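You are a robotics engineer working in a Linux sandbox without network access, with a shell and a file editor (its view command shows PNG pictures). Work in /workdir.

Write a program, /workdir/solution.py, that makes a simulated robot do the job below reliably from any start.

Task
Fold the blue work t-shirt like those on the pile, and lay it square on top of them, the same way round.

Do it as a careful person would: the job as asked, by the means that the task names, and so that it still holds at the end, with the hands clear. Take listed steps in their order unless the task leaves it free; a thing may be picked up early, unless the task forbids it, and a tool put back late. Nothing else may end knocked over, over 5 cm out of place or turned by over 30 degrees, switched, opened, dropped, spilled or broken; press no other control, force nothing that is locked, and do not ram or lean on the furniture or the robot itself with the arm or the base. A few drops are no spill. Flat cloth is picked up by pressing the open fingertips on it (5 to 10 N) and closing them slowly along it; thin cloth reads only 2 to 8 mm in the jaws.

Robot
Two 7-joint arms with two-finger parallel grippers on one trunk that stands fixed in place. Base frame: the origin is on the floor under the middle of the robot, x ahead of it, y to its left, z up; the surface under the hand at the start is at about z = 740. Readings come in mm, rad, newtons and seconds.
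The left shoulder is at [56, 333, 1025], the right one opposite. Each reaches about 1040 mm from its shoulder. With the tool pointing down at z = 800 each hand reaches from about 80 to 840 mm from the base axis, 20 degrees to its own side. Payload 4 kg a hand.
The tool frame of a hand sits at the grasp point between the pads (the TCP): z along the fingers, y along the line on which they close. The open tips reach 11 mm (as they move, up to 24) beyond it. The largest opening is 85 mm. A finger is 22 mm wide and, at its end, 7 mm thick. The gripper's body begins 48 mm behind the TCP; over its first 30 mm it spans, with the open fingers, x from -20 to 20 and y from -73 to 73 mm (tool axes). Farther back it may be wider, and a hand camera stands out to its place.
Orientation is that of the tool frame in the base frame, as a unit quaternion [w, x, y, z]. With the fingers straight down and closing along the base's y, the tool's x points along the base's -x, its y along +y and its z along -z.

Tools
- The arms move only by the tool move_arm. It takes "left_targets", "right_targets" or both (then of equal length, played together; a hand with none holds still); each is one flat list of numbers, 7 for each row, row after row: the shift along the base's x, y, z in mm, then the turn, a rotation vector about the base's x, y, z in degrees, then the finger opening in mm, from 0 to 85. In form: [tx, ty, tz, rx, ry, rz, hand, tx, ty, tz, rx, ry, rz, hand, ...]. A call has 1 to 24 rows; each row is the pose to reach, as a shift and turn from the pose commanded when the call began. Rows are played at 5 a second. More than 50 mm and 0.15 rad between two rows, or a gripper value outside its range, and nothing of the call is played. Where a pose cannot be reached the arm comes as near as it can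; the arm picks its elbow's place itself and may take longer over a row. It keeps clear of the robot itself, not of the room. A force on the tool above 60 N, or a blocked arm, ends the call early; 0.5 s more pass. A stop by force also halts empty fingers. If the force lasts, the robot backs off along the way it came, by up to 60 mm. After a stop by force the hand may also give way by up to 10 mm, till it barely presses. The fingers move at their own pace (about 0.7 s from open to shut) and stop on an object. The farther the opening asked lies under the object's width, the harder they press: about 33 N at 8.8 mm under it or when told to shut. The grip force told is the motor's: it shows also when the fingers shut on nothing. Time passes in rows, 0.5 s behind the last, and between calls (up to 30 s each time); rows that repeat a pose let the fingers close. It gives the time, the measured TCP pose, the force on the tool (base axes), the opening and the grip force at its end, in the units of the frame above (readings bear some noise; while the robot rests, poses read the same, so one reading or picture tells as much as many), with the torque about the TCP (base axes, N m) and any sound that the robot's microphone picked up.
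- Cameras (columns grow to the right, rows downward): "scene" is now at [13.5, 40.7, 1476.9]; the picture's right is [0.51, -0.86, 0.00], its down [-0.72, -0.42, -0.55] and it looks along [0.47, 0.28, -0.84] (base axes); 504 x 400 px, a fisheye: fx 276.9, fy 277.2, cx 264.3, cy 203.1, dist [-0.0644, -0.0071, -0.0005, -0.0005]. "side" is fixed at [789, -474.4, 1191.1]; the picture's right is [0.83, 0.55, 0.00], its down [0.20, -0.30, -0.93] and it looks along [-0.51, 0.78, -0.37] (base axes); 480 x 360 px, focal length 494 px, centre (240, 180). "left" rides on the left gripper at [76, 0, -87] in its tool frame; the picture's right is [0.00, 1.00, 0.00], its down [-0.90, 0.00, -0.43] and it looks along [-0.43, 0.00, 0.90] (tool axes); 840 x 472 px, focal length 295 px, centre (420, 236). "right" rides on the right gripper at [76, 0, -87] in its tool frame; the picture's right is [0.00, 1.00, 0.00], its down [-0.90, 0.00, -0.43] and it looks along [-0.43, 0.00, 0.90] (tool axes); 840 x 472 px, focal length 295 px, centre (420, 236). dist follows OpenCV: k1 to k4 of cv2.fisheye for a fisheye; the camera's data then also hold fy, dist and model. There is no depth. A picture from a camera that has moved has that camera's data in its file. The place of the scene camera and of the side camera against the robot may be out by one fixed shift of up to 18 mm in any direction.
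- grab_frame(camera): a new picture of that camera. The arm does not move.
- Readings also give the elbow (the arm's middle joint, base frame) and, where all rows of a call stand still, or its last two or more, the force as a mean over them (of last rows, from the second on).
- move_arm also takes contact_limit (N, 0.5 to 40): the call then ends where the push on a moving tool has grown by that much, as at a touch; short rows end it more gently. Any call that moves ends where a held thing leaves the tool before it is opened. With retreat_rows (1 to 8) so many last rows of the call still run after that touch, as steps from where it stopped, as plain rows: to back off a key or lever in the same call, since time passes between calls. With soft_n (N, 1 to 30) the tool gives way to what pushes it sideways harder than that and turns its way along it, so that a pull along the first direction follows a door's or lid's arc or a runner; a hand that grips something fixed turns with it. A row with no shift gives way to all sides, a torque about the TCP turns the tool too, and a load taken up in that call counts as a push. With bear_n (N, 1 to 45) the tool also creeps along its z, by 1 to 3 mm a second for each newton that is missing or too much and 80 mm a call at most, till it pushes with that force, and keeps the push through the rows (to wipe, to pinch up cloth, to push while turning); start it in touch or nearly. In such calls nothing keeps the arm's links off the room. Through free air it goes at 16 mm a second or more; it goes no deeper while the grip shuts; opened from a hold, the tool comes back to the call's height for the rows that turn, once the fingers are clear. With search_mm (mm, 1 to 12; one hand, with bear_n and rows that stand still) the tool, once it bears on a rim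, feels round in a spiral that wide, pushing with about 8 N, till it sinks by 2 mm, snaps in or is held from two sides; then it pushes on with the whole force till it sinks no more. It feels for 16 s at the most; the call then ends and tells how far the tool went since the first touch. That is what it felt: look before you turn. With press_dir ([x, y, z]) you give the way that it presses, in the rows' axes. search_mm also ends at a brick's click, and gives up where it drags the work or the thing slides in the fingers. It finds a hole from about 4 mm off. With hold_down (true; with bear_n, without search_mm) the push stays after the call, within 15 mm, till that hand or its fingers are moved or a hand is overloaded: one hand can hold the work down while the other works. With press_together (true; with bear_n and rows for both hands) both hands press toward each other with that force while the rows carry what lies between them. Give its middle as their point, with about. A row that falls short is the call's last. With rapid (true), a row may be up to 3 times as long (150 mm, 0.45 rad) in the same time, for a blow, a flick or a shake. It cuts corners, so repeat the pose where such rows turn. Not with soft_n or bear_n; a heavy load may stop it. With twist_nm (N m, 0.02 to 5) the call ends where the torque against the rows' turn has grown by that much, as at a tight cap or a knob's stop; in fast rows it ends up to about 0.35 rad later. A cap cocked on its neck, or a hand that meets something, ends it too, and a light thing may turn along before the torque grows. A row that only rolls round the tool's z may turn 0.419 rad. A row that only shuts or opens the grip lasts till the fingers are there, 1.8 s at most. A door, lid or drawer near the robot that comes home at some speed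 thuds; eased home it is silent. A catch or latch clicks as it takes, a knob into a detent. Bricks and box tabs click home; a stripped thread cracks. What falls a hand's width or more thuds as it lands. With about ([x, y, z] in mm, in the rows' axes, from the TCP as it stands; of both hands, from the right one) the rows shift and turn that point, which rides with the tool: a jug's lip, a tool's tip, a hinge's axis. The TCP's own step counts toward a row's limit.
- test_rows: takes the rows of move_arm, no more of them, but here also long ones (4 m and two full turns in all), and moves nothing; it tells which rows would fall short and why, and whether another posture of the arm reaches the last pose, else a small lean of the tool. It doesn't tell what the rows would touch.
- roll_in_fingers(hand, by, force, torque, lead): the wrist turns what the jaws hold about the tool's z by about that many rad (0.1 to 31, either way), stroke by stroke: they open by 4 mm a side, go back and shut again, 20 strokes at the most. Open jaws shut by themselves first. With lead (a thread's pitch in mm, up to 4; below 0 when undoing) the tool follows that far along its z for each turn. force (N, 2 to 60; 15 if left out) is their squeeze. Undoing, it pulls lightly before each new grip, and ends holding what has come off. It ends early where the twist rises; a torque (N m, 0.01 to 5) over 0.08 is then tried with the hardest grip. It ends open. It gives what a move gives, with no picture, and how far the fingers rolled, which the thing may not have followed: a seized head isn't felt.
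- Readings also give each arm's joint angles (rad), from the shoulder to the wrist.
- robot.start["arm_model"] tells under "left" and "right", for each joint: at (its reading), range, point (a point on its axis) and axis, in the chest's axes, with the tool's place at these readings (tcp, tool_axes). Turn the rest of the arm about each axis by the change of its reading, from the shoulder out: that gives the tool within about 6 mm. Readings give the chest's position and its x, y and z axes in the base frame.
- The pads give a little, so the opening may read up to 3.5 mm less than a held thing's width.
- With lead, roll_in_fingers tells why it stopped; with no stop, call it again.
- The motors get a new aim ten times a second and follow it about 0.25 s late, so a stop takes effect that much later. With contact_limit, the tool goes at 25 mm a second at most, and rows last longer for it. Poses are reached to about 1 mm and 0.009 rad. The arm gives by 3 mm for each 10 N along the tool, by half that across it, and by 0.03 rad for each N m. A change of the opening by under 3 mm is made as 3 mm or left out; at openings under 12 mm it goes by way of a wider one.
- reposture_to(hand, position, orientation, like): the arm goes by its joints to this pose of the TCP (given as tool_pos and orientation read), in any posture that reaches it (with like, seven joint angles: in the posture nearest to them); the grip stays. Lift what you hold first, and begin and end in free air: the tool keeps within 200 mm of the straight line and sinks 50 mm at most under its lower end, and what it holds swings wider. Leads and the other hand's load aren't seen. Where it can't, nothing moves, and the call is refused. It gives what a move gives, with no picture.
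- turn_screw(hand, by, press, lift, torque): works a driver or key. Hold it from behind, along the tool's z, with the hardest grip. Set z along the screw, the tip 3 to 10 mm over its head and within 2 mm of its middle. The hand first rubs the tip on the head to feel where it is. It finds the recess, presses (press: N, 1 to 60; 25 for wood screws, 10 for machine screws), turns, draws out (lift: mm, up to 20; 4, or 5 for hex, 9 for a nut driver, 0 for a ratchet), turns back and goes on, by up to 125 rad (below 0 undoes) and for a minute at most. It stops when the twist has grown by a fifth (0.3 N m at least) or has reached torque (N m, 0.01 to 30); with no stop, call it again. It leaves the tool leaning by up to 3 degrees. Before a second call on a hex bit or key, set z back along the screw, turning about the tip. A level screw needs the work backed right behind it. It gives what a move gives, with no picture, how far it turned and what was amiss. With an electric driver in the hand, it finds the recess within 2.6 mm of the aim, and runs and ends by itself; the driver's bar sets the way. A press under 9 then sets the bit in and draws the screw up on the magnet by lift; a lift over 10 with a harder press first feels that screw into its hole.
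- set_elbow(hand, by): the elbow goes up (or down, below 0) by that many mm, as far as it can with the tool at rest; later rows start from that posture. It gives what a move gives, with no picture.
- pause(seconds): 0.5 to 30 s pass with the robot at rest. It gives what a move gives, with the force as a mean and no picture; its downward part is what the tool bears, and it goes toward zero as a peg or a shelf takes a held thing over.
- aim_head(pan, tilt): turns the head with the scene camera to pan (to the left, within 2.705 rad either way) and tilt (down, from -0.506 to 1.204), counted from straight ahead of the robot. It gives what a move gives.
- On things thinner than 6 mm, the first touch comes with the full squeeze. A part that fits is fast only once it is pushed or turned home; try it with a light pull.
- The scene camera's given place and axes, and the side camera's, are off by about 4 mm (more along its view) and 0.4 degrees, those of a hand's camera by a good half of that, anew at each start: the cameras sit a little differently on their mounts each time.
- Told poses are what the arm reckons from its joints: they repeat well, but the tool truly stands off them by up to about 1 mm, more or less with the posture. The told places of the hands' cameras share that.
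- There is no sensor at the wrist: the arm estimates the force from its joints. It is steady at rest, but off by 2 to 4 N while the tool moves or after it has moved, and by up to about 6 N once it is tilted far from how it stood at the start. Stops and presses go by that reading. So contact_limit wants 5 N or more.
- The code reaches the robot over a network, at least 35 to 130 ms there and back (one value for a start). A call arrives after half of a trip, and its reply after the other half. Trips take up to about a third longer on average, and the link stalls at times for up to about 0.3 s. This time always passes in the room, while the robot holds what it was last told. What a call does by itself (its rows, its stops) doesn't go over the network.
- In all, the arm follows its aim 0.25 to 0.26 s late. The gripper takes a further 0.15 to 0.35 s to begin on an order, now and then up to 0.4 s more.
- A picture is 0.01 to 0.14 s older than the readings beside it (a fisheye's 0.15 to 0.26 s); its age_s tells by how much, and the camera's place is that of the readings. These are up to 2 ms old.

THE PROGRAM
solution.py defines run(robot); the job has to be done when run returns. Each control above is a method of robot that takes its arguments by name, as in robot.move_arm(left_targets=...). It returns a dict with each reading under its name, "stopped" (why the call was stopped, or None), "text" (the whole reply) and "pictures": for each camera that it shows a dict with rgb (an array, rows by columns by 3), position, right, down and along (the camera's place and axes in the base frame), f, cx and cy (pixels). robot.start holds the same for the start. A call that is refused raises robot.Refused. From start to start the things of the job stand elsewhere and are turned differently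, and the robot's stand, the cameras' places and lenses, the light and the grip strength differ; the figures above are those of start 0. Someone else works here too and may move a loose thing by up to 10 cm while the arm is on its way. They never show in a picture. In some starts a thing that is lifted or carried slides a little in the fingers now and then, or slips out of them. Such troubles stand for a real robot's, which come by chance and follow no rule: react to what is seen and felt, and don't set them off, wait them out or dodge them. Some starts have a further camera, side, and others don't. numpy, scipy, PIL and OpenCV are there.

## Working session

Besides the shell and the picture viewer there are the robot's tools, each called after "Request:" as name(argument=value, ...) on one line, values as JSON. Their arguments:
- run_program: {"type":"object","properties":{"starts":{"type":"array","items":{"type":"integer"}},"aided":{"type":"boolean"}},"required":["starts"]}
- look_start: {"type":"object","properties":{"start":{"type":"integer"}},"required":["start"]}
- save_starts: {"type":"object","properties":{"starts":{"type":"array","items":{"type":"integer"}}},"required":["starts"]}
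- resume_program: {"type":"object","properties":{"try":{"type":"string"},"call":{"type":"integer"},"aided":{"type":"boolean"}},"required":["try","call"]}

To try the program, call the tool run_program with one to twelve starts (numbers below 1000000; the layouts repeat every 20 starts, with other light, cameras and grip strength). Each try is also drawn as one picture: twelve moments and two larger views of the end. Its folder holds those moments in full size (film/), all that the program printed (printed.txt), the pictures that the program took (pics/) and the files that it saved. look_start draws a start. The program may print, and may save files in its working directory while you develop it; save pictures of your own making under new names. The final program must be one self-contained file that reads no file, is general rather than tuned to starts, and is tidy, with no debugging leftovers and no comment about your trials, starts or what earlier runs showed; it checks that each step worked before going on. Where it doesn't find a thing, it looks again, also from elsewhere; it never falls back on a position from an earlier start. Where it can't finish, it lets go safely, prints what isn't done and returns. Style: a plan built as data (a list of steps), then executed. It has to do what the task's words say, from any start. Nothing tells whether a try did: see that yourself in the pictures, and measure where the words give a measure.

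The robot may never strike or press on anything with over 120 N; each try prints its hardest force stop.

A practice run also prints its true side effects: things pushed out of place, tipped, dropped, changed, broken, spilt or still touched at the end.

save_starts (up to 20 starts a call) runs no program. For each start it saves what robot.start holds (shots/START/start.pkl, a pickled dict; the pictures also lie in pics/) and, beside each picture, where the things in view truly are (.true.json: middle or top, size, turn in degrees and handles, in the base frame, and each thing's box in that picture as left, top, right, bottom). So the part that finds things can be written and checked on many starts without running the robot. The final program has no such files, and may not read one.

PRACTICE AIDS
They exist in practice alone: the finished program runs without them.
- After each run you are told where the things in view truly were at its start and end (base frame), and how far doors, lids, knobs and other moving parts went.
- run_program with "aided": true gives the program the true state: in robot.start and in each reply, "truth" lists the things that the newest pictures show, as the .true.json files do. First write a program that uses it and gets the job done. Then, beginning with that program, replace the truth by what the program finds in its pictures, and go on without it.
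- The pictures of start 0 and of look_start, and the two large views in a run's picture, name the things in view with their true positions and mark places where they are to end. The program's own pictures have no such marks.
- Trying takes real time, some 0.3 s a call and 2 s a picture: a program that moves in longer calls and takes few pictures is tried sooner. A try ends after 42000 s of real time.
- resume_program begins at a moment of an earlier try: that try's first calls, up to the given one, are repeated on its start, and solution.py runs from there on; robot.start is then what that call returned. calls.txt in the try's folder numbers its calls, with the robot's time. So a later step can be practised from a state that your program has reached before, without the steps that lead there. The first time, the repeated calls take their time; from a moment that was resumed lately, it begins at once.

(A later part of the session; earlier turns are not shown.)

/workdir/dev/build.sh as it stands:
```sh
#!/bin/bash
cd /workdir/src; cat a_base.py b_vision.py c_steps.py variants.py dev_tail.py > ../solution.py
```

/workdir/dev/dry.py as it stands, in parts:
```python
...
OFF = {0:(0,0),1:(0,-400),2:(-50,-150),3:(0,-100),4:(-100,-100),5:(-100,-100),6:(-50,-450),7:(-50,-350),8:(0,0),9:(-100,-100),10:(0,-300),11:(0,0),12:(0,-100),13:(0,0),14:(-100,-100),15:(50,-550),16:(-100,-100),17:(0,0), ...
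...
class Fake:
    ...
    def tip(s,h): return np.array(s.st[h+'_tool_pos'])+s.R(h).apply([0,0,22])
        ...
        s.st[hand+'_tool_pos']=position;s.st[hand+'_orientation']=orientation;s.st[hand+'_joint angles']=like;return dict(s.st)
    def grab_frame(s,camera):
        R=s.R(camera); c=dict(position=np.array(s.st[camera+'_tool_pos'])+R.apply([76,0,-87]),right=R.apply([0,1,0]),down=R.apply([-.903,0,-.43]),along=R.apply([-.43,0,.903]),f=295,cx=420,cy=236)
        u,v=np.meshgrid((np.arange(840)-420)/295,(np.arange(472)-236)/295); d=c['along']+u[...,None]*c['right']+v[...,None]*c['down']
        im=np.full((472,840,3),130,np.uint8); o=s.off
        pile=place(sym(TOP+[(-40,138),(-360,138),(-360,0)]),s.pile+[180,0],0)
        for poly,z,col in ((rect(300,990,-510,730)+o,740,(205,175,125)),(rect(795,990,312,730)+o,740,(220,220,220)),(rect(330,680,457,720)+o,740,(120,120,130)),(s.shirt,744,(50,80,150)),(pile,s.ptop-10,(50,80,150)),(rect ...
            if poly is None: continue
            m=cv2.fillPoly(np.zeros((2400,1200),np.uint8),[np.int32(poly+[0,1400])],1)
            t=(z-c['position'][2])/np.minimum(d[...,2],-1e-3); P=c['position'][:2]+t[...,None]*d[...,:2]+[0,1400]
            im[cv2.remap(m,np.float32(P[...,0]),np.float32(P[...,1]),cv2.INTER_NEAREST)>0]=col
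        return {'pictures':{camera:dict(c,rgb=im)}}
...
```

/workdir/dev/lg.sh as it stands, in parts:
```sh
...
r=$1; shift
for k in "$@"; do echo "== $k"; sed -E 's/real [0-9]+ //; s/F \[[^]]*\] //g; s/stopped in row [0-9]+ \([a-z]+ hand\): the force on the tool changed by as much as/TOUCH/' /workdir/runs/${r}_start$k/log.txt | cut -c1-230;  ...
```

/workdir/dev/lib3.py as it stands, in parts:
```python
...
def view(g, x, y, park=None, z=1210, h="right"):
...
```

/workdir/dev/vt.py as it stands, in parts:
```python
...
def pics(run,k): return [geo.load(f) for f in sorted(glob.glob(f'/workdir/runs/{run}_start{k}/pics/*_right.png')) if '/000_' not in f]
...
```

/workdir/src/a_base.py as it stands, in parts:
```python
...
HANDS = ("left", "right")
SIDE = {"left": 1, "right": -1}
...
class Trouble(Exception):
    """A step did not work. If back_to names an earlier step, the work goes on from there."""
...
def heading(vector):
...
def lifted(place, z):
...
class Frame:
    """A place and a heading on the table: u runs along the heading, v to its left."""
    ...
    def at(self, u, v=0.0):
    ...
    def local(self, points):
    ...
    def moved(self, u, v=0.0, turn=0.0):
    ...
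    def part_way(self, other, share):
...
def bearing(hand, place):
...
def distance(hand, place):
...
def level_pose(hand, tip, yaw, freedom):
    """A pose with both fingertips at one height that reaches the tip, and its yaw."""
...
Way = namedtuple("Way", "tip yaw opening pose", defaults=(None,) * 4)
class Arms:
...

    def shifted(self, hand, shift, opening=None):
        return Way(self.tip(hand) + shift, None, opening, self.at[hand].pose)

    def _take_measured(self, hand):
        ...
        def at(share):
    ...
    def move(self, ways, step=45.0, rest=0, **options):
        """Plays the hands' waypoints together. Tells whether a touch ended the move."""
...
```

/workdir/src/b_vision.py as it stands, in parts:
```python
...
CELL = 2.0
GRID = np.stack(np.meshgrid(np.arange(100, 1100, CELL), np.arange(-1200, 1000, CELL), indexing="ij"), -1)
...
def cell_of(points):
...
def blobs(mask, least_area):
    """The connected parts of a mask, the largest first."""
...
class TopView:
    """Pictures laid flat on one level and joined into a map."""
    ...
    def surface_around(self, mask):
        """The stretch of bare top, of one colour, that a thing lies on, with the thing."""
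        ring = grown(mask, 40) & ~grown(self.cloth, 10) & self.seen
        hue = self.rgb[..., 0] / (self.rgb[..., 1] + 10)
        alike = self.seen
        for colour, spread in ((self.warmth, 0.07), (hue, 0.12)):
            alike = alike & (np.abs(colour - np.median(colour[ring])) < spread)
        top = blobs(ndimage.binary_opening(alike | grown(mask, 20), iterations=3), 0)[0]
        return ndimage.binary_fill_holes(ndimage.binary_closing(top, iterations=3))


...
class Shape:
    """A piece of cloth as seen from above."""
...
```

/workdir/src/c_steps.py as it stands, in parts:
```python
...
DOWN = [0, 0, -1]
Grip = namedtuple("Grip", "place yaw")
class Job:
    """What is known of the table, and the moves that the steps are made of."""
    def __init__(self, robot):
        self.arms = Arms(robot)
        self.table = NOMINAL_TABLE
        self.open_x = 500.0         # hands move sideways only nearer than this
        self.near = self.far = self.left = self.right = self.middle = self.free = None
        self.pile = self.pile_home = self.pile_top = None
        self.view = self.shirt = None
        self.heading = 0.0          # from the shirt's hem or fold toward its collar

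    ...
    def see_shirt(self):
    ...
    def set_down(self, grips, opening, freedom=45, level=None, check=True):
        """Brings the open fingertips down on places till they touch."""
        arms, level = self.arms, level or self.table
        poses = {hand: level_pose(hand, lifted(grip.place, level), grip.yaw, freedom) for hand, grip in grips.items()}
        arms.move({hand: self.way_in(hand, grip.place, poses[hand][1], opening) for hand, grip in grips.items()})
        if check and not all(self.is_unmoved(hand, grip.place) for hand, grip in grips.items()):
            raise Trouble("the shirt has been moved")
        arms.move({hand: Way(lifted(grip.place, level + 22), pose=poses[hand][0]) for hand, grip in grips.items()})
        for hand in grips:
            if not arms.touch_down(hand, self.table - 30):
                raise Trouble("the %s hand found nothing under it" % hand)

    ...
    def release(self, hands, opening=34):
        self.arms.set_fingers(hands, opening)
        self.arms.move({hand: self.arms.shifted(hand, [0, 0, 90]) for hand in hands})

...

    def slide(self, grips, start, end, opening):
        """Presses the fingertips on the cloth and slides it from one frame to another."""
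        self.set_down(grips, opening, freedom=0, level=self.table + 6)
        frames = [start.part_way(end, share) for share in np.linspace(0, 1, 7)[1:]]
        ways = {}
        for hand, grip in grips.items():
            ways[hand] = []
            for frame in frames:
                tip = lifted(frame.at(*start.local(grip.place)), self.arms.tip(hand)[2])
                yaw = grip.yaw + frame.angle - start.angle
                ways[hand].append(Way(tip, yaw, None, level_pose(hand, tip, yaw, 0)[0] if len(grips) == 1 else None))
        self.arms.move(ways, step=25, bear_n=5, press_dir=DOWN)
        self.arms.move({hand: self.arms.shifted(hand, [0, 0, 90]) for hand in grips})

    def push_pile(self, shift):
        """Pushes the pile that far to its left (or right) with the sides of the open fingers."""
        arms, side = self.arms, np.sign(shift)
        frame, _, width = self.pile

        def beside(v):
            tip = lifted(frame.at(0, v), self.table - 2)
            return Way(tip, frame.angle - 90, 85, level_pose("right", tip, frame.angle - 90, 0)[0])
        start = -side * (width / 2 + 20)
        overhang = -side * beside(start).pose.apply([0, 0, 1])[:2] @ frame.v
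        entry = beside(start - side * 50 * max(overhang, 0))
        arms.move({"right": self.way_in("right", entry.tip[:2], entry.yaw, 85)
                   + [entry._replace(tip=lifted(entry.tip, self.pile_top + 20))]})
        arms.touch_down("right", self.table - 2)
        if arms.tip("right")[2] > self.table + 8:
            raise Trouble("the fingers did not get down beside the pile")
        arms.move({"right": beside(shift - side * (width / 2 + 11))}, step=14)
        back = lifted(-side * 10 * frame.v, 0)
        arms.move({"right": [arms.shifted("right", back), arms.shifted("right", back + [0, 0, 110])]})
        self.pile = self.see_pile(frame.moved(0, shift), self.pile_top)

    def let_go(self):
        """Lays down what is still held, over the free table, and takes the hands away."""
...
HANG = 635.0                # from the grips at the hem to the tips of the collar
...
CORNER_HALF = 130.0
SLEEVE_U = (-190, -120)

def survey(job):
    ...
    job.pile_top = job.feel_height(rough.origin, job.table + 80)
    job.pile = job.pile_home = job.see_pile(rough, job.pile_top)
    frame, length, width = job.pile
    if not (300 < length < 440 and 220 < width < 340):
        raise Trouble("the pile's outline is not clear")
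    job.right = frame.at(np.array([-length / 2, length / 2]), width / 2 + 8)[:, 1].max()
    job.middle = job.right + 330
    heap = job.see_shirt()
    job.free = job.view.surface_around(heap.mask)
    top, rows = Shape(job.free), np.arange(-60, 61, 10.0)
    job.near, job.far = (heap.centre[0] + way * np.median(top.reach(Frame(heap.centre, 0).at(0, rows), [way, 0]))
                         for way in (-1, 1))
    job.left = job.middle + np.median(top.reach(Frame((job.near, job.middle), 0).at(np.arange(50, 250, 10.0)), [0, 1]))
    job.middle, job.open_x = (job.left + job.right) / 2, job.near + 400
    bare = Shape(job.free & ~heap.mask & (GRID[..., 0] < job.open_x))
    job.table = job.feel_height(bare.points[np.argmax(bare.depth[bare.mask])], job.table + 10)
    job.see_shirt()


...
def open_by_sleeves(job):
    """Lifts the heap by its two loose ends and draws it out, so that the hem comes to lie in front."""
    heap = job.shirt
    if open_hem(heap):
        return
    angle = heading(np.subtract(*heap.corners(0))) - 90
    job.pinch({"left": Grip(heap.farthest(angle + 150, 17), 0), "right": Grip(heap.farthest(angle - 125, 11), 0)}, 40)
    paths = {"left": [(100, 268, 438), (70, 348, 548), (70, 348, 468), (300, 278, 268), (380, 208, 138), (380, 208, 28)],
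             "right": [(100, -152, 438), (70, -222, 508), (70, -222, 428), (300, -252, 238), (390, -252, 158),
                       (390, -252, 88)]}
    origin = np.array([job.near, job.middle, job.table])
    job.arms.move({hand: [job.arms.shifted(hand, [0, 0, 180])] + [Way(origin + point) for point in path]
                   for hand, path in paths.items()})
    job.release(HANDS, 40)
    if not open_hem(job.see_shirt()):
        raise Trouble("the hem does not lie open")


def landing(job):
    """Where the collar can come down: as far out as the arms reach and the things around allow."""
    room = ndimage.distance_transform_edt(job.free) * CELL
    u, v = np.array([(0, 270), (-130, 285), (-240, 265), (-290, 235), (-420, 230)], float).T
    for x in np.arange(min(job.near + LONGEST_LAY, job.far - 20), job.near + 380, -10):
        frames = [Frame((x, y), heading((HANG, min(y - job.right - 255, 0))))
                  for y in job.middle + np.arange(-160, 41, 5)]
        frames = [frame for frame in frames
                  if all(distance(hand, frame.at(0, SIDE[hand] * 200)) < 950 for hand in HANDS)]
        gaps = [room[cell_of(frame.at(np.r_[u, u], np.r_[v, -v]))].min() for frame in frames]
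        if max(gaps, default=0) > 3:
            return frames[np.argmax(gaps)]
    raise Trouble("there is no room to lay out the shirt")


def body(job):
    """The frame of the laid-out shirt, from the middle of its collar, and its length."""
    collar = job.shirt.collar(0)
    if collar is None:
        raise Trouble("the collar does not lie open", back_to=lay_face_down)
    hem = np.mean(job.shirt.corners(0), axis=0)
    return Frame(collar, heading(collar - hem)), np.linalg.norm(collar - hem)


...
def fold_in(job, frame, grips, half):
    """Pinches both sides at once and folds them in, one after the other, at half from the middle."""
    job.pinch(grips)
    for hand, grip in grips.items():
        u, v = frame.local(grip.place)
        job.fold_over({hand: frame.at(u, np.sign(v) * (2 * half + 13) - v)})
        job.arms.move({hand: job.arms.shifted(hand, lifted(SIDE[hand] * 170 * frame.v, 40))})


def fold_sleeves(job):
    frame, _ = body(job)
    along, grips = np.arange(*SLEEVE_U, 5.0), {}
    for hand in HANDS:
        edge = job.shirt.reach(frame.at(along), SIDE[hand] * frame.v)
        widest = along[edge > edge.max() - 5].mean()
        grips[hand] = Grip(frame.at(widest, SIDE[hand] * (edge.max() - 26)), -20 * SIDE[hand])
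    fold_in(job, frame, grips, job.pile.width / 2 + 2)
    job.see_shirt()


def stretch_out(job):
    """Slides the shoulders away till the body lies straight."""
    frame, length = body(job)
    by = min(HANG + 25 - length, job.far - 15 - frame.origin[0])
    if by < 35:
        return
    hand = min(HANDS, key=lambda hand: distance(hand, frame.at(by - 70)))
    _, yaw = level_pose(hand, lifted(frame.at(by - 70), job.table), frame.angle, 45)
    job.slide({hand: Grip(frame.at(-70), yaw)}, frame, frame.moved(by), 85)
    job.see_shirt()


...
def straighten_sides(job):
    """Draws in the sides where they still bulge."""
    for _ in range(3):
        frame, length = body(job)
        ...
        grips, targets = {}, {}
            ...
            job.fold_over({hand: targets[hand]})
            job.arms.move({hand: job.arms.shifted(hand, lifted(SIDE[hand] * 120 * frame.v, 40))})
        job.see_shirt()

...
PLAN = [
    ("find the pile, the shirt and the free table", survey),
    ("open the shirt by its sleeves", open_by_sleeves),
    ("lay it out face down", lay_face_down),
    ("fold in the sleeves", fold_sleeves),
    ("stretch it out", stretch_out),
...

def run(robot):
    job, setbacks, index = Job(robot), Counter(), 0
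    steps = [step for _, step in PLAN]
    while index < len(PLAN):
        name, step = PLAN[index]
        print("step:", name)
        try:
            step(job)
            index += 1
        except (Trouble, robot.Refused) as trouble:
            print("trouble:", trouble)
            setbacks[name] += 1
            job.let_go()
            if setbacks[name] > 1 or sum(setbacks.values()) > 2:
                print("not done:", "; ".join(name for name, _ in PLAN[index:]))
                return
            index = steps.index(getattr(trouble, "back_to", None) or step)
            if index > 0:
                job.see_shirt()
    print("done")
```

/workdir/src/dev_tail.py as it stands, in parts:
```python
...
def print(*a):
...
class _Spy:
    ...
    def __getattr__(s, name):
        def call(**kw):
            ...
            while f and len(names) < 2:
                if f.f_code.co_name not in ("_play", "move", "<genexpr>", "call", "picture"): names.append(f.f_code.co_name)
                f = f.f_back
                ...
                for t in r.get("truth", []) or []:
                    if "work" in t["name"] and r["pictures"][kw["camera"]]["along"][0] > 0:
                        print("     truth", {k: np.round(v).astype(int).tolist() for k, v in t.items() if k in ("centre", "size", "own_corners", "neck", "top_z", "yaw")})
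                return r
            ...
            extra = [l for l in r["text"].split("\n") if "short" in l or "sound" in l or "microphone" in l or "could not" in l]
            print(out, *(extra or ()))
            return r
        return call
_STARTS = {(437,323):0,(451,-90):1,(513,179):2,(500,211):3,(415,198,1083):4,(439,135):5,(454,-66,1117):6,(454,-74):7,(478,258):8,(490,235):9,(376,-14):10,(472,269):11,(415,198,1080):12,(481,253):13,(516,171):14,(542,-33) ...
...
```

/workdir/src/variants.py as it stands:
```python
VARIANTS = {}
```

```bash
cd /workdir; python3 - <<'EOF'
s=open('src/a_base.py').read()
s=s.replace('''    def shifted(self, hand, shift, opening=None):
        return Way(self.tip(hand) + shift, None, opening, self.at[hand].pose)
''','''    def shifted(self, hand, shift):
        return Way(self.tip(hand) + shift, pose=self.at[hand].pose)

    def raised(self, hand, by):
        return Way(self.tip(hand) + [0, 0, by])
''')
open('src/a_base.py','w').write(s)
s=open('src/c_steps.py').read()
s=s.replace("self.arms.shifted(hand, [0, 0, 90])","self.arms.raised(hand, 90)").replace("job.arms.shifted(hand, [0, 0, 180])","job.arms.raised(hand, 180)")
s=s.replace("job.arms.shifted(hand, lifted(SIDE[hand] * 170 * frame.v, 40))","Way(job.arms.tip(hand) + lifted(SIDE[hand] * 150 * frame.v, 40))")
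s=s.replace("job.arms.shifted(hand, lifted(SIDE[hand] * 120 * frame.v, 40))","Way(job.arms.tip(hand) + lifted(SIDE[hand] * 120 * frame.v, 40))")
s=s.replace('''arms.shifted("right", back + [0, 0, 110])''','''Way(arms.tip("right") + back + [0, 0, 110])''')
s=s.replace('''        poses = {hand: level_pose(hand, lifted(grip.place, level), grip.yaw, freedom) for hand, grip in grips.items()}
''','''        poses = {hand: level_pose(hand, lifted(grip.place, level), grip.yaw, freedom) if freedom else (None, grip.yaw)
                 for hand, grip in grips.items()}
''')
old=s[s.index("    def slide(self"):s.index("    def push_pile")]
new='''    def slide(self, grips, start, end, opening):
        """Presses the fingertips on the cloth and slides it from one frame to another."""
        arms = self.arms
        self.set_down(grips, opening, freedom=0, level=self.table + 6)
        frames = [start.part_way(end, share) for share in np.linspace(0, 1, 7)[1:]]
        arms.move({hand: [Way(lifted(frame.at(*start.local(grip.place)), arms.tip(hand)[2]),
                              grip.yaw + frame.angle - start.angle) for frame in frames]
                   for hand, grip in grips.items()}, step=25, bear_n=5, press_dir=DOWN)
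        arms.move({hand: arms.raised(hand, 90) for hand in grips})

'''
s=s.replace(old,new)
s=s.replace('''    _, yaw = level_pose(hand, lifted(frame.at(by - 70), job.table), frame.angle, 45)
    job.slide({hand: Grip(frame.at(-70), yaw)}, frame, frame.moved(by), 85)''','''    job.slide({hand: Grip(frame.at(-70), bearing(hand, frame.at(by - 70)))}, frame, frame.moved(by), 85)''')
s=s.replace("self.middle = self.free = None","self.middle = self.room = None")
s=s.replace('''    job.free = job.view.surface_around(heap.mask)
    top, rows = Shape(job.free), np.arange(-60, 61, 10.0)
''','''    top, rows = Shape(job.view.surface_around(heap.mask)), np.arange(-60, 61, 10.0)
    job.room = top.depth
''').replace("Shape(job.free & ~heap.mask","Shape(top.mask & ~heap.mask")
s=s.replace("    room = ndimage.distance_transform_edt(job.free) * CELL\n","").replace("gaps = [room[","gaps = [job.room[")
old=s[s.index("def fold_sleeves"):s.index("def stretch_out")]
new='''def fold_sleeves(job):
    frame, _ = body(job)
    grips = {}
    for hand in HANDS:
        places = GRID[(job.shirt.depth > 22) & (job.room > 60)]
        u, v = frame.local(places).T
        grips[hand] = Grip(places[np.argmax(SIDE[hand] * v - (u - SLEEVE_U) ** 2 / 150)], -20 * SIDE[hand])
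    fold_in(job, frame, grips, job.pile.width / 2 + 2)
    job.see_shirt()


'''
s=s.replace(old,new).replace("SLEEVE_U = (-190, -120)","SLEEVE_U = -150.0")
old=s[s.index("def run(robot)"):]
new='''def run(robot):
    job, setbacks, index, upset = Job(robot), Counter(), 0, False
    steps = [step for _, step in PLAN]
    while index < len(PLAN):
        name, step = PLAN[index]
        print("step:", name)
        try:
            if upset and index > 0:
                job.see_shirt()
            step(job)
            index, upset = index + 1, False
        except (Trouble, robot.Refused) as trouble:
            print("trouble:", trouble)
            setbacks[name] += 1
            job.let_go()
            if setbacks[name] > 1 or sum(setbacks.values()) > 2:
                print("not done:", "; ".join(name for name, _ in PLAN[index:]))
                return
            index, upset = steps.index(getattr(trouble, "back_to", None) or step), True
    print("done")
'''
s=s.replace(old,new)
open('src/c_steps.py','w').write(s)
s=open('src/dev_tail.py').read()
s=s.replace('''            print(out, *(extra or ()))
''','''            print(out, *(extra or ()))
            if names[0] == "carry" and kw["left_targets"][-7:] == kw["left_targets"][-14:-7]: s._r.grab_frame(camera="scene"); s._n += 1
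''')
s=s.replace('''if "work" in t["name"] and r["pictures"][kw["camera"]]["along"][0] > 0:''','''if "work" in t["name"] and r["pictures"][kw["camera"]]["along"][0] > 0 and r["pictures"][kw["camera"]]["position"][2] > 1300:''')
s=s.replace('''"top_z", "yaw")})''','''"top_z", "yaw")}, "pic", s._n)''')
s=s.replace('"<genexpr>", "call", "picture")','"<genexpr>", "call", "picture", "set_fingers", "<dictcomp>")')
open('src/dev_tail.py','w').write(s)
s=open('dev/dry.py').read()
s=s.replace("    def grab_frame(s,camera):\n","    def grab_frame(s,camera):\n        if camera=='scene': return {}\n")
open('dev/dry.py','w').write(s)
EOF
echo 'VARIANTS = {12: dict(LONGEST_LAY=485), 2: dict(LONGEST_LAY=485)}' > src/variants.py; dev/build.sh; (python3 dev/dry.py 0 4 12 > /tmp/d1.txt; cp /tmp/dry/log.txt /tmp/l1.txt; cat /tmp/d1.txt); python3 dev/dry.py 2 1 19; cut -c1-150 /tmp/l1.txt | sed -E 's/real [0-9]+ //; s/F \[[^]]*\] //g' | head -130
```

```text
layout 0
    landing   [956.   5.] -4 642
    close fold_in_half  130
    close lay_on_pile  124
   t 227
done
layout 4
    landing   [955.  -1.] -5 642
    close fold_in_half  124
   t 232
done
layout 12
    landing   [786.  50.] 0 470
    close fold_in_half  131
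    close lay_on_pile  135
   t 246
done
layout 2
    landing   [785.  50.] 0 470
    close fold_in_half  134
   t 247
done
layout 1
    landing   [786.  50.] 0 470
    pile bring_pile_near  [ 481. -153.]
    pile put_pile_back  [ 481. -350.]
   t 300
done
layout 19
    landing   [906.  10.] -4 591
    pile bring_pile_near  [ 481. -173.]
    pile put_pile_back  [ 481. -350.]
   t 306
done
layout 12 {'LONGEST_LAY': 485}
step: find the pile, the shirt and the free table
1 [survey.unwind] t 0.0  | l [389, 606, 1100] lean 0 w 85.2 g 0.0
2 [survey.unwind] t 0.0  | r [378, 24, 1203] lean 10 w 85.2 g 0.2
3 [survey.take_pictures] t 1.4  | l [389, 606, 1100] lean 0 w 85.0 g 30 | r [378, 24, 1203] lean 10 w 85.0 
5 [survey.take_pictures] t 2.6  | r [476, 24, 1237] lean 28 w 85.0 g 30
7 [feel_height.set_down] t 6.6  | r [476, -460, 860] lean 0 w 36.0 g 30
8 [feel_height.set_down] t 7.4  | r [476, -460, 842] lean 0 w 36.0 g 30
9 [set_down.touch_down] t 10.8 TOUCH | r [476, -460, 779] lean 0 w 36.0 g 30
10 [survey.feel_height] t 11.6  | r [476, -460, 779] lean 0 w 36.0 g 30
11 [see_pile.take_pictures] t 14.2  | l [389, 606, 1100] lean 0 w 85.0 g 30 | r [378, -460, 1203] lean 10 w
13 [see_pile.take_pictures] t 15.4  | r [476, -460, 1237] lean 28 w 85.0 g 30
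15 [see_shirt.take_pictures] t 18.6  | l [389, 606, 1100] lean 0 w 85.0 g 30 | r [378, -34, 1203] lean 10 w
17 [see_shirt.take_pictures] t 19.8  | r [476, -34, 1237] lean 28 w 85.0 g 30
19 [feel_height.set_down] t 23.2  | r [444, 210, 860] lean 0 w 36.0 g 30
20 [feel_height.set_down] t 24.2  | r [444, 210, 772] lean 0 w 36.0 g 30
21 [set_down.touch_down] t 26.2 TOUCH | r [444, 210, 741] lean 0 w 36.0 g 30
22 [survey.feel_height] t 27.0  | r [444, 210, 741] lean 0 w 36.0 g 30
23 [see_shirt.take_pictures] t 30.2  | l [389, 606, 1100] lean 0 w 85.0 g 30 | r [378, -35, 1203] lean 10 w
25 [see_shirt.take_pictures] t 31.4  | r [476, -35, 1237] lean 28 w 85.0 g 30
step: open the shirt by its sleeves
27 [pinch.set_down] t 35.4  | l [527, 64, 861] lean 0 w 40.0 g 30 | r [463, -139, 861] lean 0 w 40.0 g 30
30 [pinch.set_down] t 36.6  | l [527, 64, 763] lean 0 w 40.0 g 30 | r [463, -139, 763] lean 0 w 40.0 g 30
31 [set_down.touch_down] t 38.4 TOUCH | l [527, 64, 741] lean 0 w 40.0 g 30
32 [set_down.touch_down] t 40.2 TOUCH | r [463, -139, 741] lean 0 w 40.0 g 30
33 [open_by_sleeves.pinch] t 41.0  | l [527, 64, 741] lean 0 w 3 g 30 | r [463, -139, 741] lean 0 w 3 g 30
34 [run.open_by_sleeves] t 46.4  | l [502, 333, 1095] lean 0 w 3 g 30 | r [502, -214, 1061] lean 0 w 3 g 30
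35 [run.open_by_sleeves] t 49.0  | l [681, 233, 769] lean 0 w 3 g 30 | r [691, -227, 829] lean 0 w 3 g 30
36 [open_by_sleeves.release] t 49.8  | l [681, 233, 769] lean 0 w 40.0 g 30 | r [691, -227, 829] lean 0 w 4
37 [open_by_sleeves.release] t 50.8  | l [681, 233, 859] lean 0 w 40.0 g 30 | r [691, -227, 919] lean 0 w 4
38 [see_shirt.take_pictures] t 54.0  | l [389, 606, 1100] lean 0 w 40.0 g 30 | r [378, -35, 1203] lean 10 w
40 [see_shirt.take_pictures] t 55.2  | r [476, -35, 1237] lean 28 w 85.0 g 30
step: lay it out face down
42 [pinch.set_down] t 58.6  | l [369, 205, 861] lean 0 w 36.0 g 30 | r [389, -195, 861] lean 0 w 36.0 g 30
45 [pinch.set_down] t 59.8  | l [369, 205, 763] lean 0 w 36.0 g 30 | r [389, -195, 763] lean 0 w 36.0 g 30
46 [set_down.touch_down] t 61.6 TOUCH | l [369, 205, 741] lean 0 w 36.0 g 30
47 [set_down.touch_down] t 63.4 TOUCH | r [389, -195, 741] lean 0 w 36.0 g 30
48 [lay_face_down.pinch] t 64.2  | l [369, 205, 741] lean 0 w 3 g 30 | r [389, -195, 741] lean 0 w 3 g 30
49 [lay_face_down.carry] t 69.6  | l [786, 150, 1426] lean 66 w 3 g 30 | r [786, -251, 1426] lean 64 w 3 g 
51 [lay_face_down.carry] t 70.4  | l [786, 150, 1426] lean 66 w 3 g 30 | r [786, -251, 1426] lean 64 w 3 g 
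52 [lay_face_down.carry] t 75.8  | l [381, 151, 806] lean 0 w 3 g 30 | r [381, -250, 806] lean 0 w 3 g 30
53 [lay_face_down.carry] t 76.8  | l [331, 151, 756] lean 0 w 3 g 30 | r [331, -250, 756] lean 2 w 3 g 30
54 [lay_face_down.release] t 77.6  | l [331, 151, 756] lean 0 w 34.0 g 30 | r [331, -250, 756] lean 2 w 34.
55 [lay_face_down.release] t 78.6  | l [331, 151, 846] lean 0 w 34.0 g 30 | r [331, -250, 846] lean 0 w 34.
56 [see_shirt.take_pictures] t 81.8  | l [389, 606, 1100] lean 0 w 34.0 g 30 | r [378, -35, 1203] lean 10 w
58 [see_shirt.take_pictures] t 83.0  | r [476, -35, 1237] lean 28 w 85.0 g 30
step: fold in the sleeves
60 [pinch.set_down] t 86.6  | l [630, 210, 861] lean 0 w 36.0 g 30 | r [664, -278, 861] lean 0 w 36.0 g 30
63 [pinch.set_down] t 87.8  | l [630, 210, 763] lean 0 w 36.0 g 30 | r [664, -278, 763] lean 0 w 36.0 g 30
64 [set_down.touch_down] t 89.6 TOUCH | l [630, 210, 741] lean 0 w 36.0 g 30
65 [set_down.touch_down] t 91.4 TOUCH | r [664, -278, 741] lean 0 w 36.0 g 30
66 [fold_in.pinch] t 92.2  | l [630, 210, 741] lean 0 w 3 g 30 | r [664, -278, 741] lean 0 w 3 g 30
67 [fold_in.fold_over] t 95.4  | l [629, -15, 761] lean 0 w 3 g 30
68 [fold_over.release] t 96.2  | l [629, -15, 761] lean 0 w 34.0 g 30
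69 [fold_over.release] t 97.2  | l [629, -15, 851] lean 0 w 34.0 g 30
70 [fold_sleeves.fold_in] t 98.6  | l [630, 135, 891] lean 0 w 34.0 g 30
71 [fold_in.fold_over] t 101.2  | r [665, -119, 761] lean 0 w 3 g 30
72 [fold_over.release] t 102.0  | r [665, -119, 761] lean 0 w 34.0 g 30
73 [fold_over.release] t 103.0  | r [665, -119, 851] lean 0 w 34.0 g 30
74 [fold_sleeves.fold_in] t 104.4  | r [664, -269, 891] lean 0 w 34.0 g 30
75 [see_shirt.take_pictures] t 107.8  | l [389, 606, 1100] lean 0 w 34.0 g 30 | r [378, -35, 1203] lean 10 
77 [see_shirt.take_pictures] t 109.0  | r [476, -35, 1237] lean 28 w 85.0 g 30
step: stretch it out
79 [slide.set_down] t 112.4  | r [713, -51, 861] lean 5 w 85.0 g 30
81 [slide.set_down] t 113.6  | r [713, -51, 769] lean 2 w 85.0 g 30
82 [set_down.touch_down] t 115.4 TOUCH | r [713, -51, 729] lean 2 w 85.0 g 30
83 [stretch_out.slide] t 118.4  | r [903, -51, 729] lean 35 w 85.0 g 30
84 [stretch_out.slide] t 119.4  | r [903, -51, 819] lean 35 w 85.0 g 30
85 [see_shirt.take_pictures] t 123.0  | l [389, 606, 1100] lean 0 w 34.0 g 30 | r [378, -35, 1203] lean 10 
87 [see_shirt.take_pictures] t 124.2  | r [476, -35, 1237] lean 28 w 85.0 g 30
step: fold in the corners of the hem
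89 [pinch.set_down] t 127.8  | l [349, 149, 861] lean 0 w 36.0 g 30 | r [347, -249, 861] lean 0 w 36.0 g 30
92 [pinch.set_down] t 129.0  | l [349, 149, 763] lean 0 w 36.0 g 30 | r [347, -249, 763] lean 0 w 36.0 g 30
93 [set_down.touch_down] t 130.8 TOUCH | l [349, 149, 741] lean 0 w 36.0 g 30
94 [set_down.touch_down] t 132.6 TOUCH | r [347, -249, 741] lean 0 w 36.0 g 30
95 [fold_in.pinch] t 133.4  | l [349, 149, 741] lean 0 w 3 g 30 | r [347, -249, 741] lean 0 w 3 g 30
96 [fold_in.fold_over] t 135.4  | l [348, 24, 761] lean 0 w 3 g 30
97 [fold_over.release] t 136.2  | l [348, 24, 761] lean 0 w 34.0 g 30
98 [fold_over.release] t 137.2  | l [348, 24, 851] lean 0 w 34.0 g 30
99 [fold_corners.fold_in] t 138.6  | l [349, 174, 891] lean 0 w 34.0 g 30
100 [fold_in.fold_over] t 140.6  | r [347, -124, 761] lean 0 w 3 g 30
101 [fold_over.release] t 141.4  | r [347, -124, 761] lean 0 w 34.0 g 30
102 [fold_over.release] t 142.4  | r [347, -124, 851] lean 0 w 34.0 g 30
103 [fold_corners.fold_in] t 143.8  | r [347, -274, 891] lean 0 w 34.0 g 30
104 [see_shirt.take_pictures] t 146.8  | l [389, 606, 1100] lean 0 w 34.0 g 30 | r [378, -35, 1203] lean 10 F [0.0, 0.0, 0.0]
106 [see_shirt.take_pictures] t 148.0  | r [476, -35, 1237] lean 28 w 85.0 g 30
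step: straighten the sides
108 [pinch.set_down] t 152.0  | l [574, 102, 861] lean 0 w 36.0 g 30 | r [568, -202, 861] lean 0 w 36.0 g 3
111 [pinch.set_down] t 153.2  | l [574, 102, 763] lean 0 w 36.0 g 30 | r [568, -202, 763] lean 0 w 36.0 g 3
112 [set_down.touch_down] t 155.0 TOUCH | l [574, 102, 741] lean 0 w 36.0 g 30
113 [set_down.touch_down] t 156.8 TOUCH | r [568, -202, 741] lean 0 w 36.0 g 30
114 [straighten_sides.pinch] t 157.6  | l [574, 102, 741] lean 0 w 3 g 30 | r [568, -202, 741] lean 0 w 3 g
115 [straighten_sides.fold_over] t 159.4  | l [574, 25, 761] lean 0 w 3 g 30
116 [fold_over.release] t 160.2  | l [574, 25, 761] lean 0 w 34.0 g 30
117 [fold_over.release] t 161.2  | l [574, 25, 851] lean 0 w 34.0 g 30
118 [run.straighten_sides] t 162.4  | l [574, 145, 891] lean 0 w 34.0 g 30
119 [straighten_sides.fold_over] t 164.2  | r [568, -126, 761] lean 0 w 3 g 30
120 [fold_over.release] t 165.0  | r [568, -126, 761] lean 0 w 34.0 g 30
121 [fold_over.release] t 166.0  | r [568, -126, 851] lean 0 w 34.0 g 30
122 [run.straighten_sides] t 167.2  | r [568, -246, 891] lean 0 w 34.0 g 30
123 [see_shirt.take_pictures] t 170.4  | l [389, 606, 1100] lean 0 w 34.0 g 30 | r [378, -35, 1203] lean 10 F [0.0, 0.0, 0.0]
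125 [see_shirt.take_pictures] t 171.6  | r [476, -35, 1237] lean 28 w 85.0 g 30
step: fold it in half
127 [pinch.set_down] t 175.6  | l [351, 57, 861] lean 0 w 36.0 g 30 | r [349, -157, 861] lean 0 w 36.0 g 30
130 [pinch.set_down] t 176.8  | l [351, 57, 763] lean 0 w 36.0 g 30 | r [349, -157, 763] lean 0 w 36.0 g 30
131 [set_down.touch_down] t 178.6 TOUCH | l [351, 57, 741] lean 0 w 36.0 g 30
132 [set_down.touch_down] t 180.4 TOUCH | r [349, -157, 741] lean 0 w 36.0 g 30
133 [fold_in_half.pinch] t 181.2  | l [351, 57, 741] lean 0 w 3 g 30 | r [349, -157, 741] lean 0 w 3 g 30
134 [run.fold_in_half] t 182.6  | l [251, 57, 755] lean 0 w 3 g 30 | r [249, -157, 755] lean 7 w 3 g 30
135 [fold_in_half.fold_over] t 188.0  | l [732, 57, 788] lean 5 w 3 g 30 | r [733, -158, 789] lean 0 w 3 g 
136 [fold_in_half.fold_over] t 188.8  | l [747, 57, 771] lean 7 w 3 g 30 | r [748, -158, 771] lean 3 w 3 g 
137 [fold_over.release] t 189.6  | l [747, 57, 771] lean 7 w 34.0 g 30 | r [748, -158, 771] lean 3 w 34.0 g
138 [fold_over.release] t 190.6  | l [747, 57, 861] lean 10 w 34.0 g 30 | r [748, -158, 861] lean 5 w 34.0 
139 [see_shirt.take_pictures] t 195.0  | l [389, 606, 1100] lean 0 w 34.0 g 30 | r [378, -35, 1203] lean 10 F [0.0, 0.0, 0.0]
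141 [see_shirt.take_pictures] t 196.2  | r [476, -35, 1237] lean 28 w 85.0 g 30
step: turn it on the table
143 [slide.set_down] t 201.0  | l [569, 40, 861] lean 0 w 40.0 g 30 | r [779, -141, 861] lean 11 w 40.0 g 3
146 [slide.set_down] t 202.2  | l [569, 40, 769] lean 0 w 40.0 g 30 | r [779, -141, 769] lean 8 w 40.0 g 30
147 [set_down.touch_down] t 204.0 TOUCH | l [569, 40, 741] lean 0 w 40.0 g 30
148 [set_down.touch_down] t 205.8 TOUCH | r [779, -141, 741] lean 8 w 40.0 g 30
149 [turn_collar_right.slide] t 210.0  | l [636, 56, 741] lean 0 w 40.0 g 30 | r [456, -154, 741] lean 0 w 
150 [turn_collar_right.slide] t 211.0  | l [636, 56, 831] lean 0 w 40.0 g 30 | r [456, -154, 831] lean 0 w 
151 [see_shirt.take_pictures] t 214.8  | l [389, 606, 1100] lean 0 w 40.0 g 30 | r [378, -35, 1203] lean 10 F [0.0, 0.0, 0.0]
153 [see_shirt.take_pictures] t 216.0  | r [476, -35, 1237] lean 28 w 85.0 g 30
step: bring the pile within reach
step: lay the shirt on the pile
155 [pinch.set_down] t 219.8  | l [433, 106, 861] lean 0 w 46.0 g 30 | r [658, 106, 861] lean 10 w 46.0 g 3
158 [pinch.set_down] t 220.8  | l [433, 106, 773] lean 0 w 46.0 g 30 | r [658, 106, 773] lean 7 w 46.0 g 30
159 [set_down.touch_down] t 222.8 TOUCH | l [433, 106, 741] lean 0 w 46.0 g 30
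160 [set_down.touch_down] t 224.8 TOUCH | r [658, 106, 741] lean 7 w 46.0 g 30
```

```bash
cd /workdir; python3 - <<'EOF'
s=open('src/b_vision.py').read()
s=s.replace('''        return ndimage.binary_fill_holes(ndimage.binary_closing(top, iterations=3))
''','''        return ~np.any(blobs(~top, 2500), axis=0)
''')
open('src/b_vision.py','w').write(s)
EOF
dev/build.sh; python3 /tmp/t3.py | head -12 | cut -c60-; python3 dev/dry.py 0 12 1; cat > /tmp/t4.py <<'EOF'
exec(open('/workdir/dev/vt.py').read())
class J: pass
for k in (21,22,25,27,28,29,31,35,36,37,38,39):
    P=pics('017',k); off=np.array(OFF[k%20]); v=TopView(P[:2],745); j=J()
    heap=[b for b in blobs(v.cloth,15000) if (b&v.logo).sum()<200][0]; top=Shape(v.surface_around(heap))
    j.room=top.depth; j.near,j.far,j.right,j.middle=300+off[0],992+off[0],-205+off[1],125+off[1]
    out=[]
    for LONGEST_LAY in (655,485):
        f=landing(j); out.append((np.round(f.origin-off).tolist(),round(f.angle)))
    print(k,off,out)
EOF
python3 /tmp/t4.py
```

```text
.] eye -306.0 near far left [300. 999. 446.]
.] eye -287.0 near far left [297. 994. 461.]
.] eye -327.0 near far left [296. 989. 456.]
.] eye -321.0 near far left [300. 997. 450.]
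.] eye -258.0 near far left [302. 997. 464.]
.] eye -360.0 near far left [ 303. 1000.  455.]
.] eye -314.0 near far left [304. 999. 462.]
9.] eye -98.0 near far left [298. 975. 459.]
.] eye -346.0 near far left [301. 996. 454.]
.] eye -321.0 near far left [295. 988. 452.]
.] eye -281.0 near far left [306. 999. 453.]
.] eye -230.0 near far left [302. 993. 450.]
layout 0
    landing   [956.   5.] -4 642
    close fold_in_half  130
    close lay_on_pile  124
   t 227
done
layout 12
    landing   [786.  50.] 0 470
    close fold_in_half  131
    close lay_on_pile  135
   t 246
done
layout 1
    landing   [786.  50.] 0 470
    pile bring_pile_near  [ 481. -153.]
    pile put_pile_back  [ 481. -350.]
   t 300
done
21 [   0 -400] [([795.0, 60.0], 0), ([785.0, 75.0], 0)]
22 [ -50 -150] [([955.0, 5.0], -4), ([785.0, 155.0], 0)]
25 [-100 -100] [([955.0, -10.0], -5), ([785.0, 80.0], 0)]
27 [ -50 -350] [([925.0, 15.0], -3), ([785.0, 65.0], 0)]
28 [0 0] [([955.0, 5.0], -4), ([785.0, 125.0], 0)]
29 [-100 -100] [([955.0, 0.0], -5), ([785.0, 100.0], 0)]
31 [0 0] [([955.0, 5.0], -4), ([785.0, 100.0], 0)]
35 [  50 -550] [([785.0, 135.0], 0), ([785.0, 135.0], 0)]
36 [-100 -100] [([955.0, -10.0], -5), ([785.0, 70.0], 0)]
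37 [0 0] [([955.0, -5.0], -5), ([785.0, 105.0], 0)]
38 [-100 -400] [([945.0, 15.0], -3), ([785.0, 135.0], 0)]
39 [-100 -450] [([915.0, 35.0], -1), ([785.0, 70.0], 0)]
```

```bash
cd /workdir; python3 - <<'EOF'
s=open('src/c_steps.py').read()
old=s[s.index("    for x in np.arange(min(job.near + LONGEST_LAY"):s.index("def body(job)")]
new='''    best, best_worth = None, 0
    for x in np.arange(min(job.near + LONGEST_LAY, job.far - 20), job.near + 400, -10):
        for y in job.middle + np.arange(-160, 41, 5):
            frame = Frame((x, y), heading((HANG, min(y - job.right - 255, 0))))
            gap = job.room[cell_of(frame.at(np.r_[u, u], np.r_[v, -v]))].min()
            reached = all(distance(hand, frame.at(0, SIDE[hand] * 200)) < 950 for hand in HANDS)
            worth = x + 2 * min(gap, 35) - 0.01 * abs(y - job.middle)
            if reached and gap > 0 and worth > best_worth:
                best, best_worth = frame, worth
    if best is None:
        raise Trouble("there is no room to lay out the shirt")
    return best


'''
s=s.replace(old,new)
open('src/c_steps.py','w').write(s)
EOF
dev/build.sh; python3 /tmp/t4.py; python3 dev/dry.py 12 1
```

```text
21 [   0 -400] [([765.0, 125.0], 0), ([765.0, 125.0], 0)]
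22 [ -50 -150] [([955.0, 10.0], -4), ([755.0, 125.0], 0)]
25 [-100 -100] [([955.0, -10.0], -5), ([755.0, 125.0], 0)]
27 [ -50 -350] [([925.0, 15.0], -3), ([765.0, 125.0], 0)]
28 [0 0] [([955.0, 5.0], -4), ([765.0, 130.0], 0)]
29 [-100 -100] [([955.0, 0.0], -5), ([765.0, 125.0], 0)]
31 [0 0] [([955.0, 5.0], -4), ([765.0, 125.0], 0)]
35 [  50 -550] [([765.0, 125.0], 0), ([765.0, 125.0], 0)]
36 [-100 -100] [([955.0, 5.0], -4), ([765.0, 125.0], 0)]
37 [0 0] [([955.0, -5.0], -5), ([755.0, 125.0], 0)]
38 [-100 -400] [([945.0, 15.0], -3), ([765.0, 125.0], 0)]
39 [-100 -450] [([905.0, 30.0], -2), ([765.0, 125.0], 0)]
layout 12
    landing   [756. 125.] 0 440
    close fold_in_half  134
    close lay_on_pile  134
   t 246
done
layout 1
    landing   [856.  35.] -1 540
    pile bring_pile_near  [ 481. -153.]
    pile put_pile_back  [ 481. -350.]
   t 300
done
```

Request:
run_program(starts=[40,44,52,42,41,59], aided=true)

```text
start 40: the program ran to its end; ended at 168 s after 76 calls; force stops 0; side effects: none; picture: runs/018_start40/film.png
truly, at the start (base frame, mm): blue work t-shirt middle [571.0, 43.0, 777.0], its own corners (two of the hem, then the upper outer ends) [[466.0, 22.0, 742.0], [571.0, 77.0, 742.0], [502.0, 172.0, 741.0], [513.0, -3.0, 741.0]], the middle of its top edge [696.0, 124.0, 742.0], 14% lying open; brush pot middle [636.0, 495.0, 765.0], turned -90.0 degrees; red towel middle [482.0, 597.0, 767.0], its own corners [[453.0, 618.0, 745.0], [409.0, 495.0, 745.0], [559.0, 553.0, 768.0], [577.0, 715.0, 741.0]], 25% lying open; pot brush middle [734.0, 505.0, 802.0], turned -90.0 degrees; folded blue t-shirt middle [481.0, -352.0, 769.0], turned -89.0 degrees; steel tray middle [447.0, 587.0, 752.0], turned -90.0 degrees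; pot strainer middle [620.0, 591.0, 760.0], turned -90.0 degrees; folded blue t-shirt middle [498.0, -347.0, 749.0], turned -91.0 degrees; brush block middle [734.0, 505.0, 753.0], turned -90.0 degrees; dust lid middle [708.0, 587.0, 750.0], turned -90.0 degrees; pot funnel middle [620.0, 673.0, 762.0], turned -90.0 degrees
truly, at the end (base frame, mm): blue work t-shirt middle [551.0, 137.0, 774.0], its own corners (two of the hem, then the upper outer ends) [[522.0, 94.0, 841.0], [508.0, 71.0, 743.0], [650.0, 111.0, 741.0], [538.0, 129.0, 759.0]], the middle of its top edge [568.0, 99.0, 746.0], 13% lying open; red towel middle [482.0, 597.0, 767.0], its own corners [[453.0, 618.0, 745.0], [409.0, 495.0, 745.0], [559.0, 553.0, 768.0], [577.0, 715.0, 741.0]], 25% lying open; steel tray middle [447.0, 587.0, 752.0], turned -90.0 degrees; pot funnel middle [620.0, 673.0, 762.0], turned -90.0 degrees; pot strainer middle [620.0, 591.0, 760.0], turned -90.0 degrees

start 44: the program ran to its end; ended at 423 s after 230 calls; force stops 0; side effects: none; picture: runs/018_start44/film.png
truly, at the start (base frame, mm): blue work t-shirt middle [431.0, -20.0, 777.0], its own corners (two of the hem, then the upper outer ends) [[344.0, -82.0, 742.0], [418.0, 11.0, 742.0], [317.0, 70.0, 741.0], [397.0, -86.0, 741.0]], the middle of its top edge [513.0, 103.0, 742.0], 14% lying open; pot brush middle [634.0, 405.0, 802.0], turned -90.0 degrees; brush pot middle [536.0, 395.0, 765.0], turned -90.0 degrees; brush block middle [634.0, 405.0, 753.0], turned -90.0 degrees; pot strainer middle [520.0, 491.0, 760.0], turned -90.0 degrees; brush pot leaflet middle [791.0, 422.0, 873.0], turned -90.0 degrees; dust lid middle [608.0, 487.0, 750.0], turned -90.0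 degrees; red towel middle [382.0, 497.0, 767.0], its own corners [[353.0, 518.0, 745.0], [309.0, 395.0, 745.0], [459.0, 453.0, 768.0], [477.0, 615.0, 741.0]], 25% lying open; folded blue t-shirt middle [381.0, -452.0, 769.0], turned -89.0 degrees; folded blue t-shirt middle [398.0, -447.0, 749.0], turned -91.0 degrees
truly, at the end (base frame, mm): blue work t-shirt middle [420.0, -445.0, 786.0], its own corners (two of the hem, then the upper outer ends) [[399.0, -335.0, 781.0], [339.0, -553.0, 781.0], [551.0, -570.0, 760.0], [519.0, -239.0, 747.0]], the middle of its top edge [639.0, -454.0, 744.0], 43% lying open; planet gear middle [352.0, -656.0, 762.0], turned -90.0 degrees; folded blue t-shirt middle [381.0, -452.0, 769.0], turned -89.0 degrees; planet gear middle [352.0, -723.0, 762.0], turned -79.0 degrees; folded blue t-shirt middle [398.0, -447.0, 749.0], turned -91.0 degrees; planet gear middle [352.0, -790.0, 762.0], turned -68.0 degrees; flanged bush middle [350.0, -854.0, 761.0], turned -90.0 degrees; ring gear middle [487.0, -686.0, 775.0], turned -90.0 degrees; carrier plate middle [477.0, -867.0, 762.0], turned -90.0 degrees; gear kit board middle [462.0, -882.0, 753.0], turned -90.0 degrees

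start 52: the program ran to its end; ended at 130 s after 66 calls; force stops 0; side effects: none; picture: runs/018_start52/film.png
truly, at the start (base frame, mm): blue work t-shirt middle [497.0, 15.0, 777.0], its own corners (two of the hem, then the upper outer ends) [[391.0, 18.0, 742.0], [505.0, 48.0, 742.0], [459.0, 156.0, 741.0], [430.0, -17.0, 741.0]], the middle of its top edge [637.0, 66.0, 742.0], 14% lying open; folded blue t-shirt middle [481.0, -452.0, 769.0], turned -89.0 degrees; folded blue t-shirt middle [498.0, -447.0, 749.0], turned -91.0 degrees
truly, at the end (base frame, mm): blue work t-shirt middle [513.0, 75.0, 752.0], its own corners (two of the hem, then the upper outer ends) [[625.0, -209.0, 750.0], [654.0, 240.0, 747.0], [373.0, 342.0, 744.0], [378.0, -115.0, 741.0]], the middle of its top edge [540.0, 131.0, 742.0], 49% lying open; red towel middle [482.0, 497.0, 767.0], its own corners [[453.0, 518.0, 745.0], [409.0, 395.0, 745.0], [559.0, 453.0, 768.0], [577.0, 615.0, 741.0]], 25% lying open; steel tray middle [447.0, 487.0, 752.0], turned -90.0 degrees; pot funnel middle [620.0, 573.0, 762.0], turned -90.0 degrees; pot strainer middle [620.0, 491.0, 760.0], turned -90.0 degrees

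start 42: the program ran to its end; ended at 355 s after 173 calls; force stops 0; side effects: none; picture: runs/018_start42/film.png
truly, at the start (base frame, mm): blue work t-shirt middle [539.0, -83.0, 777.0], its own corners (two of the hem, then the upper outer ends) [[453.0, -147.0, 742.0], [525.0, -53.0, 742.0], [421.0, 4.0, 741.0], [506.0, -150.0, 741.0]], the middle of its top edge [617.0, 43.0, 742.0], 14% lying open; folded blue t-shirt middle [431.0, -502.0, 769.0], turned -89.0 degrees; folded blue t-shirt middle [448.0, -497.0, 749.0], turned -91.0 degrees; brush pot middle [586.0, 345.0, 765.0], turned -90.0 degrees; red towel middle [432.0, 447.0, 767.0], its own corners [[403.0, 468.0, 745.0], [359.0, 345.0, 745.0], [509.0, 403.0, 768.0], [527.0, 565.0, 741.0]], 25% lying open; steel tray middle [397.0, 437.0, 752.0], turned -90.0 degrees; pot strainer middle [570.0, 441.0, 760.0], turned -90.0 degrees; brush block middle [684.0, 355.0, 753.0], turned -90.0 degrees
truly, at the end (base frame, mm): blue work t-shirt middle [414.0, -501.0, 789.0], its own corners (two of the hem, then the upper outer ends) [[456.0, -380.0, 786.0], [458.0, -647.0, 775.0], [557.0, -661.0, 758.0], [501.0, -424.0, 782.0]], the middle of its top edge [626.0, -447.0, 756.0], 38% lying open; red towel middle [432.0, 447.0, 767.0], its own corners [[403.0, 468.0, 745.0], [359.0, 345.0, 745.0], [509.0, 403.0, 768.0], [527.0, 565.0, 741.0]], 25% lying open; pot funnel middle [570.0, 523.0, 762.0], turned -90.0 degrees; steel tray middle [397.0, 437.0, 752.0], turned -90.0 degrees; pot strainer middle [570.0, 441.0, 760.0], turned -90.0 degrees

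start 41: the program ran to its end; ended at 221 s after 120 calls; force stops 0; side effects: none; picture: runs/018_start41/film.png
truly, at the start (base frame, mm): blue work t-shirt middle [607.0, -283.0, 777.0], its own corners (two of the hem, then the upper outer ends) [[515.0, -336.0, 742.0], [596.0, -250.0, 742.0], [500.0, -183.0, 741.0], [567.0, -345.0, 741.0]], the middle of its top edge [699.0, -166.0, 742.0], 14% lying open; red towel middle [483.0, 197.0, 767.0], its own corners [[453.0, 218.0, 745.0], [409.0, 95.0, 745.0], [559.0, 153.0, 768.0], [577.0, 314.0, 741.0]], 25% lying open; steel tray middle [447.0, 187.0, 752.0], turned -90.0 degrees; brush pot middle [636.0, 95.0, 765.0], turned -90.0 degrees; folded blue t-shirt middle [481.0, -752.0, 769.0], turned -89.0 degrees; pot strainer middle [620.0, 191.0, 760.0], turned -90.0 degrees; folded blue t-shirt middle [498.0, -747.0, 749.0], turned -91.0 degrees; pot brush middle [734.0, 105.0, 802.0], turned -90.0 degrees
truly, at the end (base frame, mm): blue work t-shirt middle [538.0, -266.0, 748.0], its own corners (two of the hem, then the upper outer ends) [[306.0, -483.0, 742.0], [302.0, -64.0, 749.0], [641.0, -44.0, 741.0], [630.0, -465.0, 741.0]], the middle of its top edge [797.0, -271.0, 742.0], 63% lying open

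start 59: the program ran to its end; ended at 127 s after 66 calls; force stops 0; side effects: none; picture: runs/018_start59/film.png
truly, at the start (base frame, mm): blue work t-shirt middle [469.0, -403.0, 777.0], its own corners (two of the hem, then the upper outer ends) [[364.0, -421.0, 742.0], [470.0, -369.0, 742.0], [404.0, -272.0, 741.0], [410.0, -448.0, 741.0]], the middle of its top edge [596.0, -325.0, 742.0], 14% lying open; red towel middle [382.0, 147.0, 767.0], its own corners [[353.0, 168.0, 745.0], [309.0, 45.0, 745.0], [459.0, 103.0, 768.0], [477.0, 265.0, 741.0]], 25% lying open; folded blue t-shirt middle [381.0, -802.0, 769.0], turned -89.0 degrees; brush pot middle [536.0, 45.0, 765.0], turned -90.0 degrees; steel tray middle [347.0, 137.0, 752.0], turned -90.0 degrees; folded blue t-shirt middle [398.0, -797.0, 749.0], turned -91.0 degrees; pot brush middle [634.0, 55.0, 802.0], turned -90.0 degrees; pot strainer middle [520.0, 141.0, 760.0], turned -90.0 degrees; brush block middle [634.0, 55.0, 753.0], turned -90.0 degrees; pot funnel middle [520.0, 223.0, 762.0], turned -90.0 degrees; dust lid middle [608.0, 137.0, 750.0], turned -90.0 degrees
truly, at the end (base frame, mm): blue work t-shirt middle [411.0, -285.0, 751.0], its own corners (two of the hem, then the upper outer ends) [[574.0, -609.0, 767.0], [544.0, -170.0, 746.0], [242.0, -60.0, 749.0], [257.0, -450.0, 747.0]], the middle of its top edge [419.0, -211.0, 742.0], 53% lying open
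```

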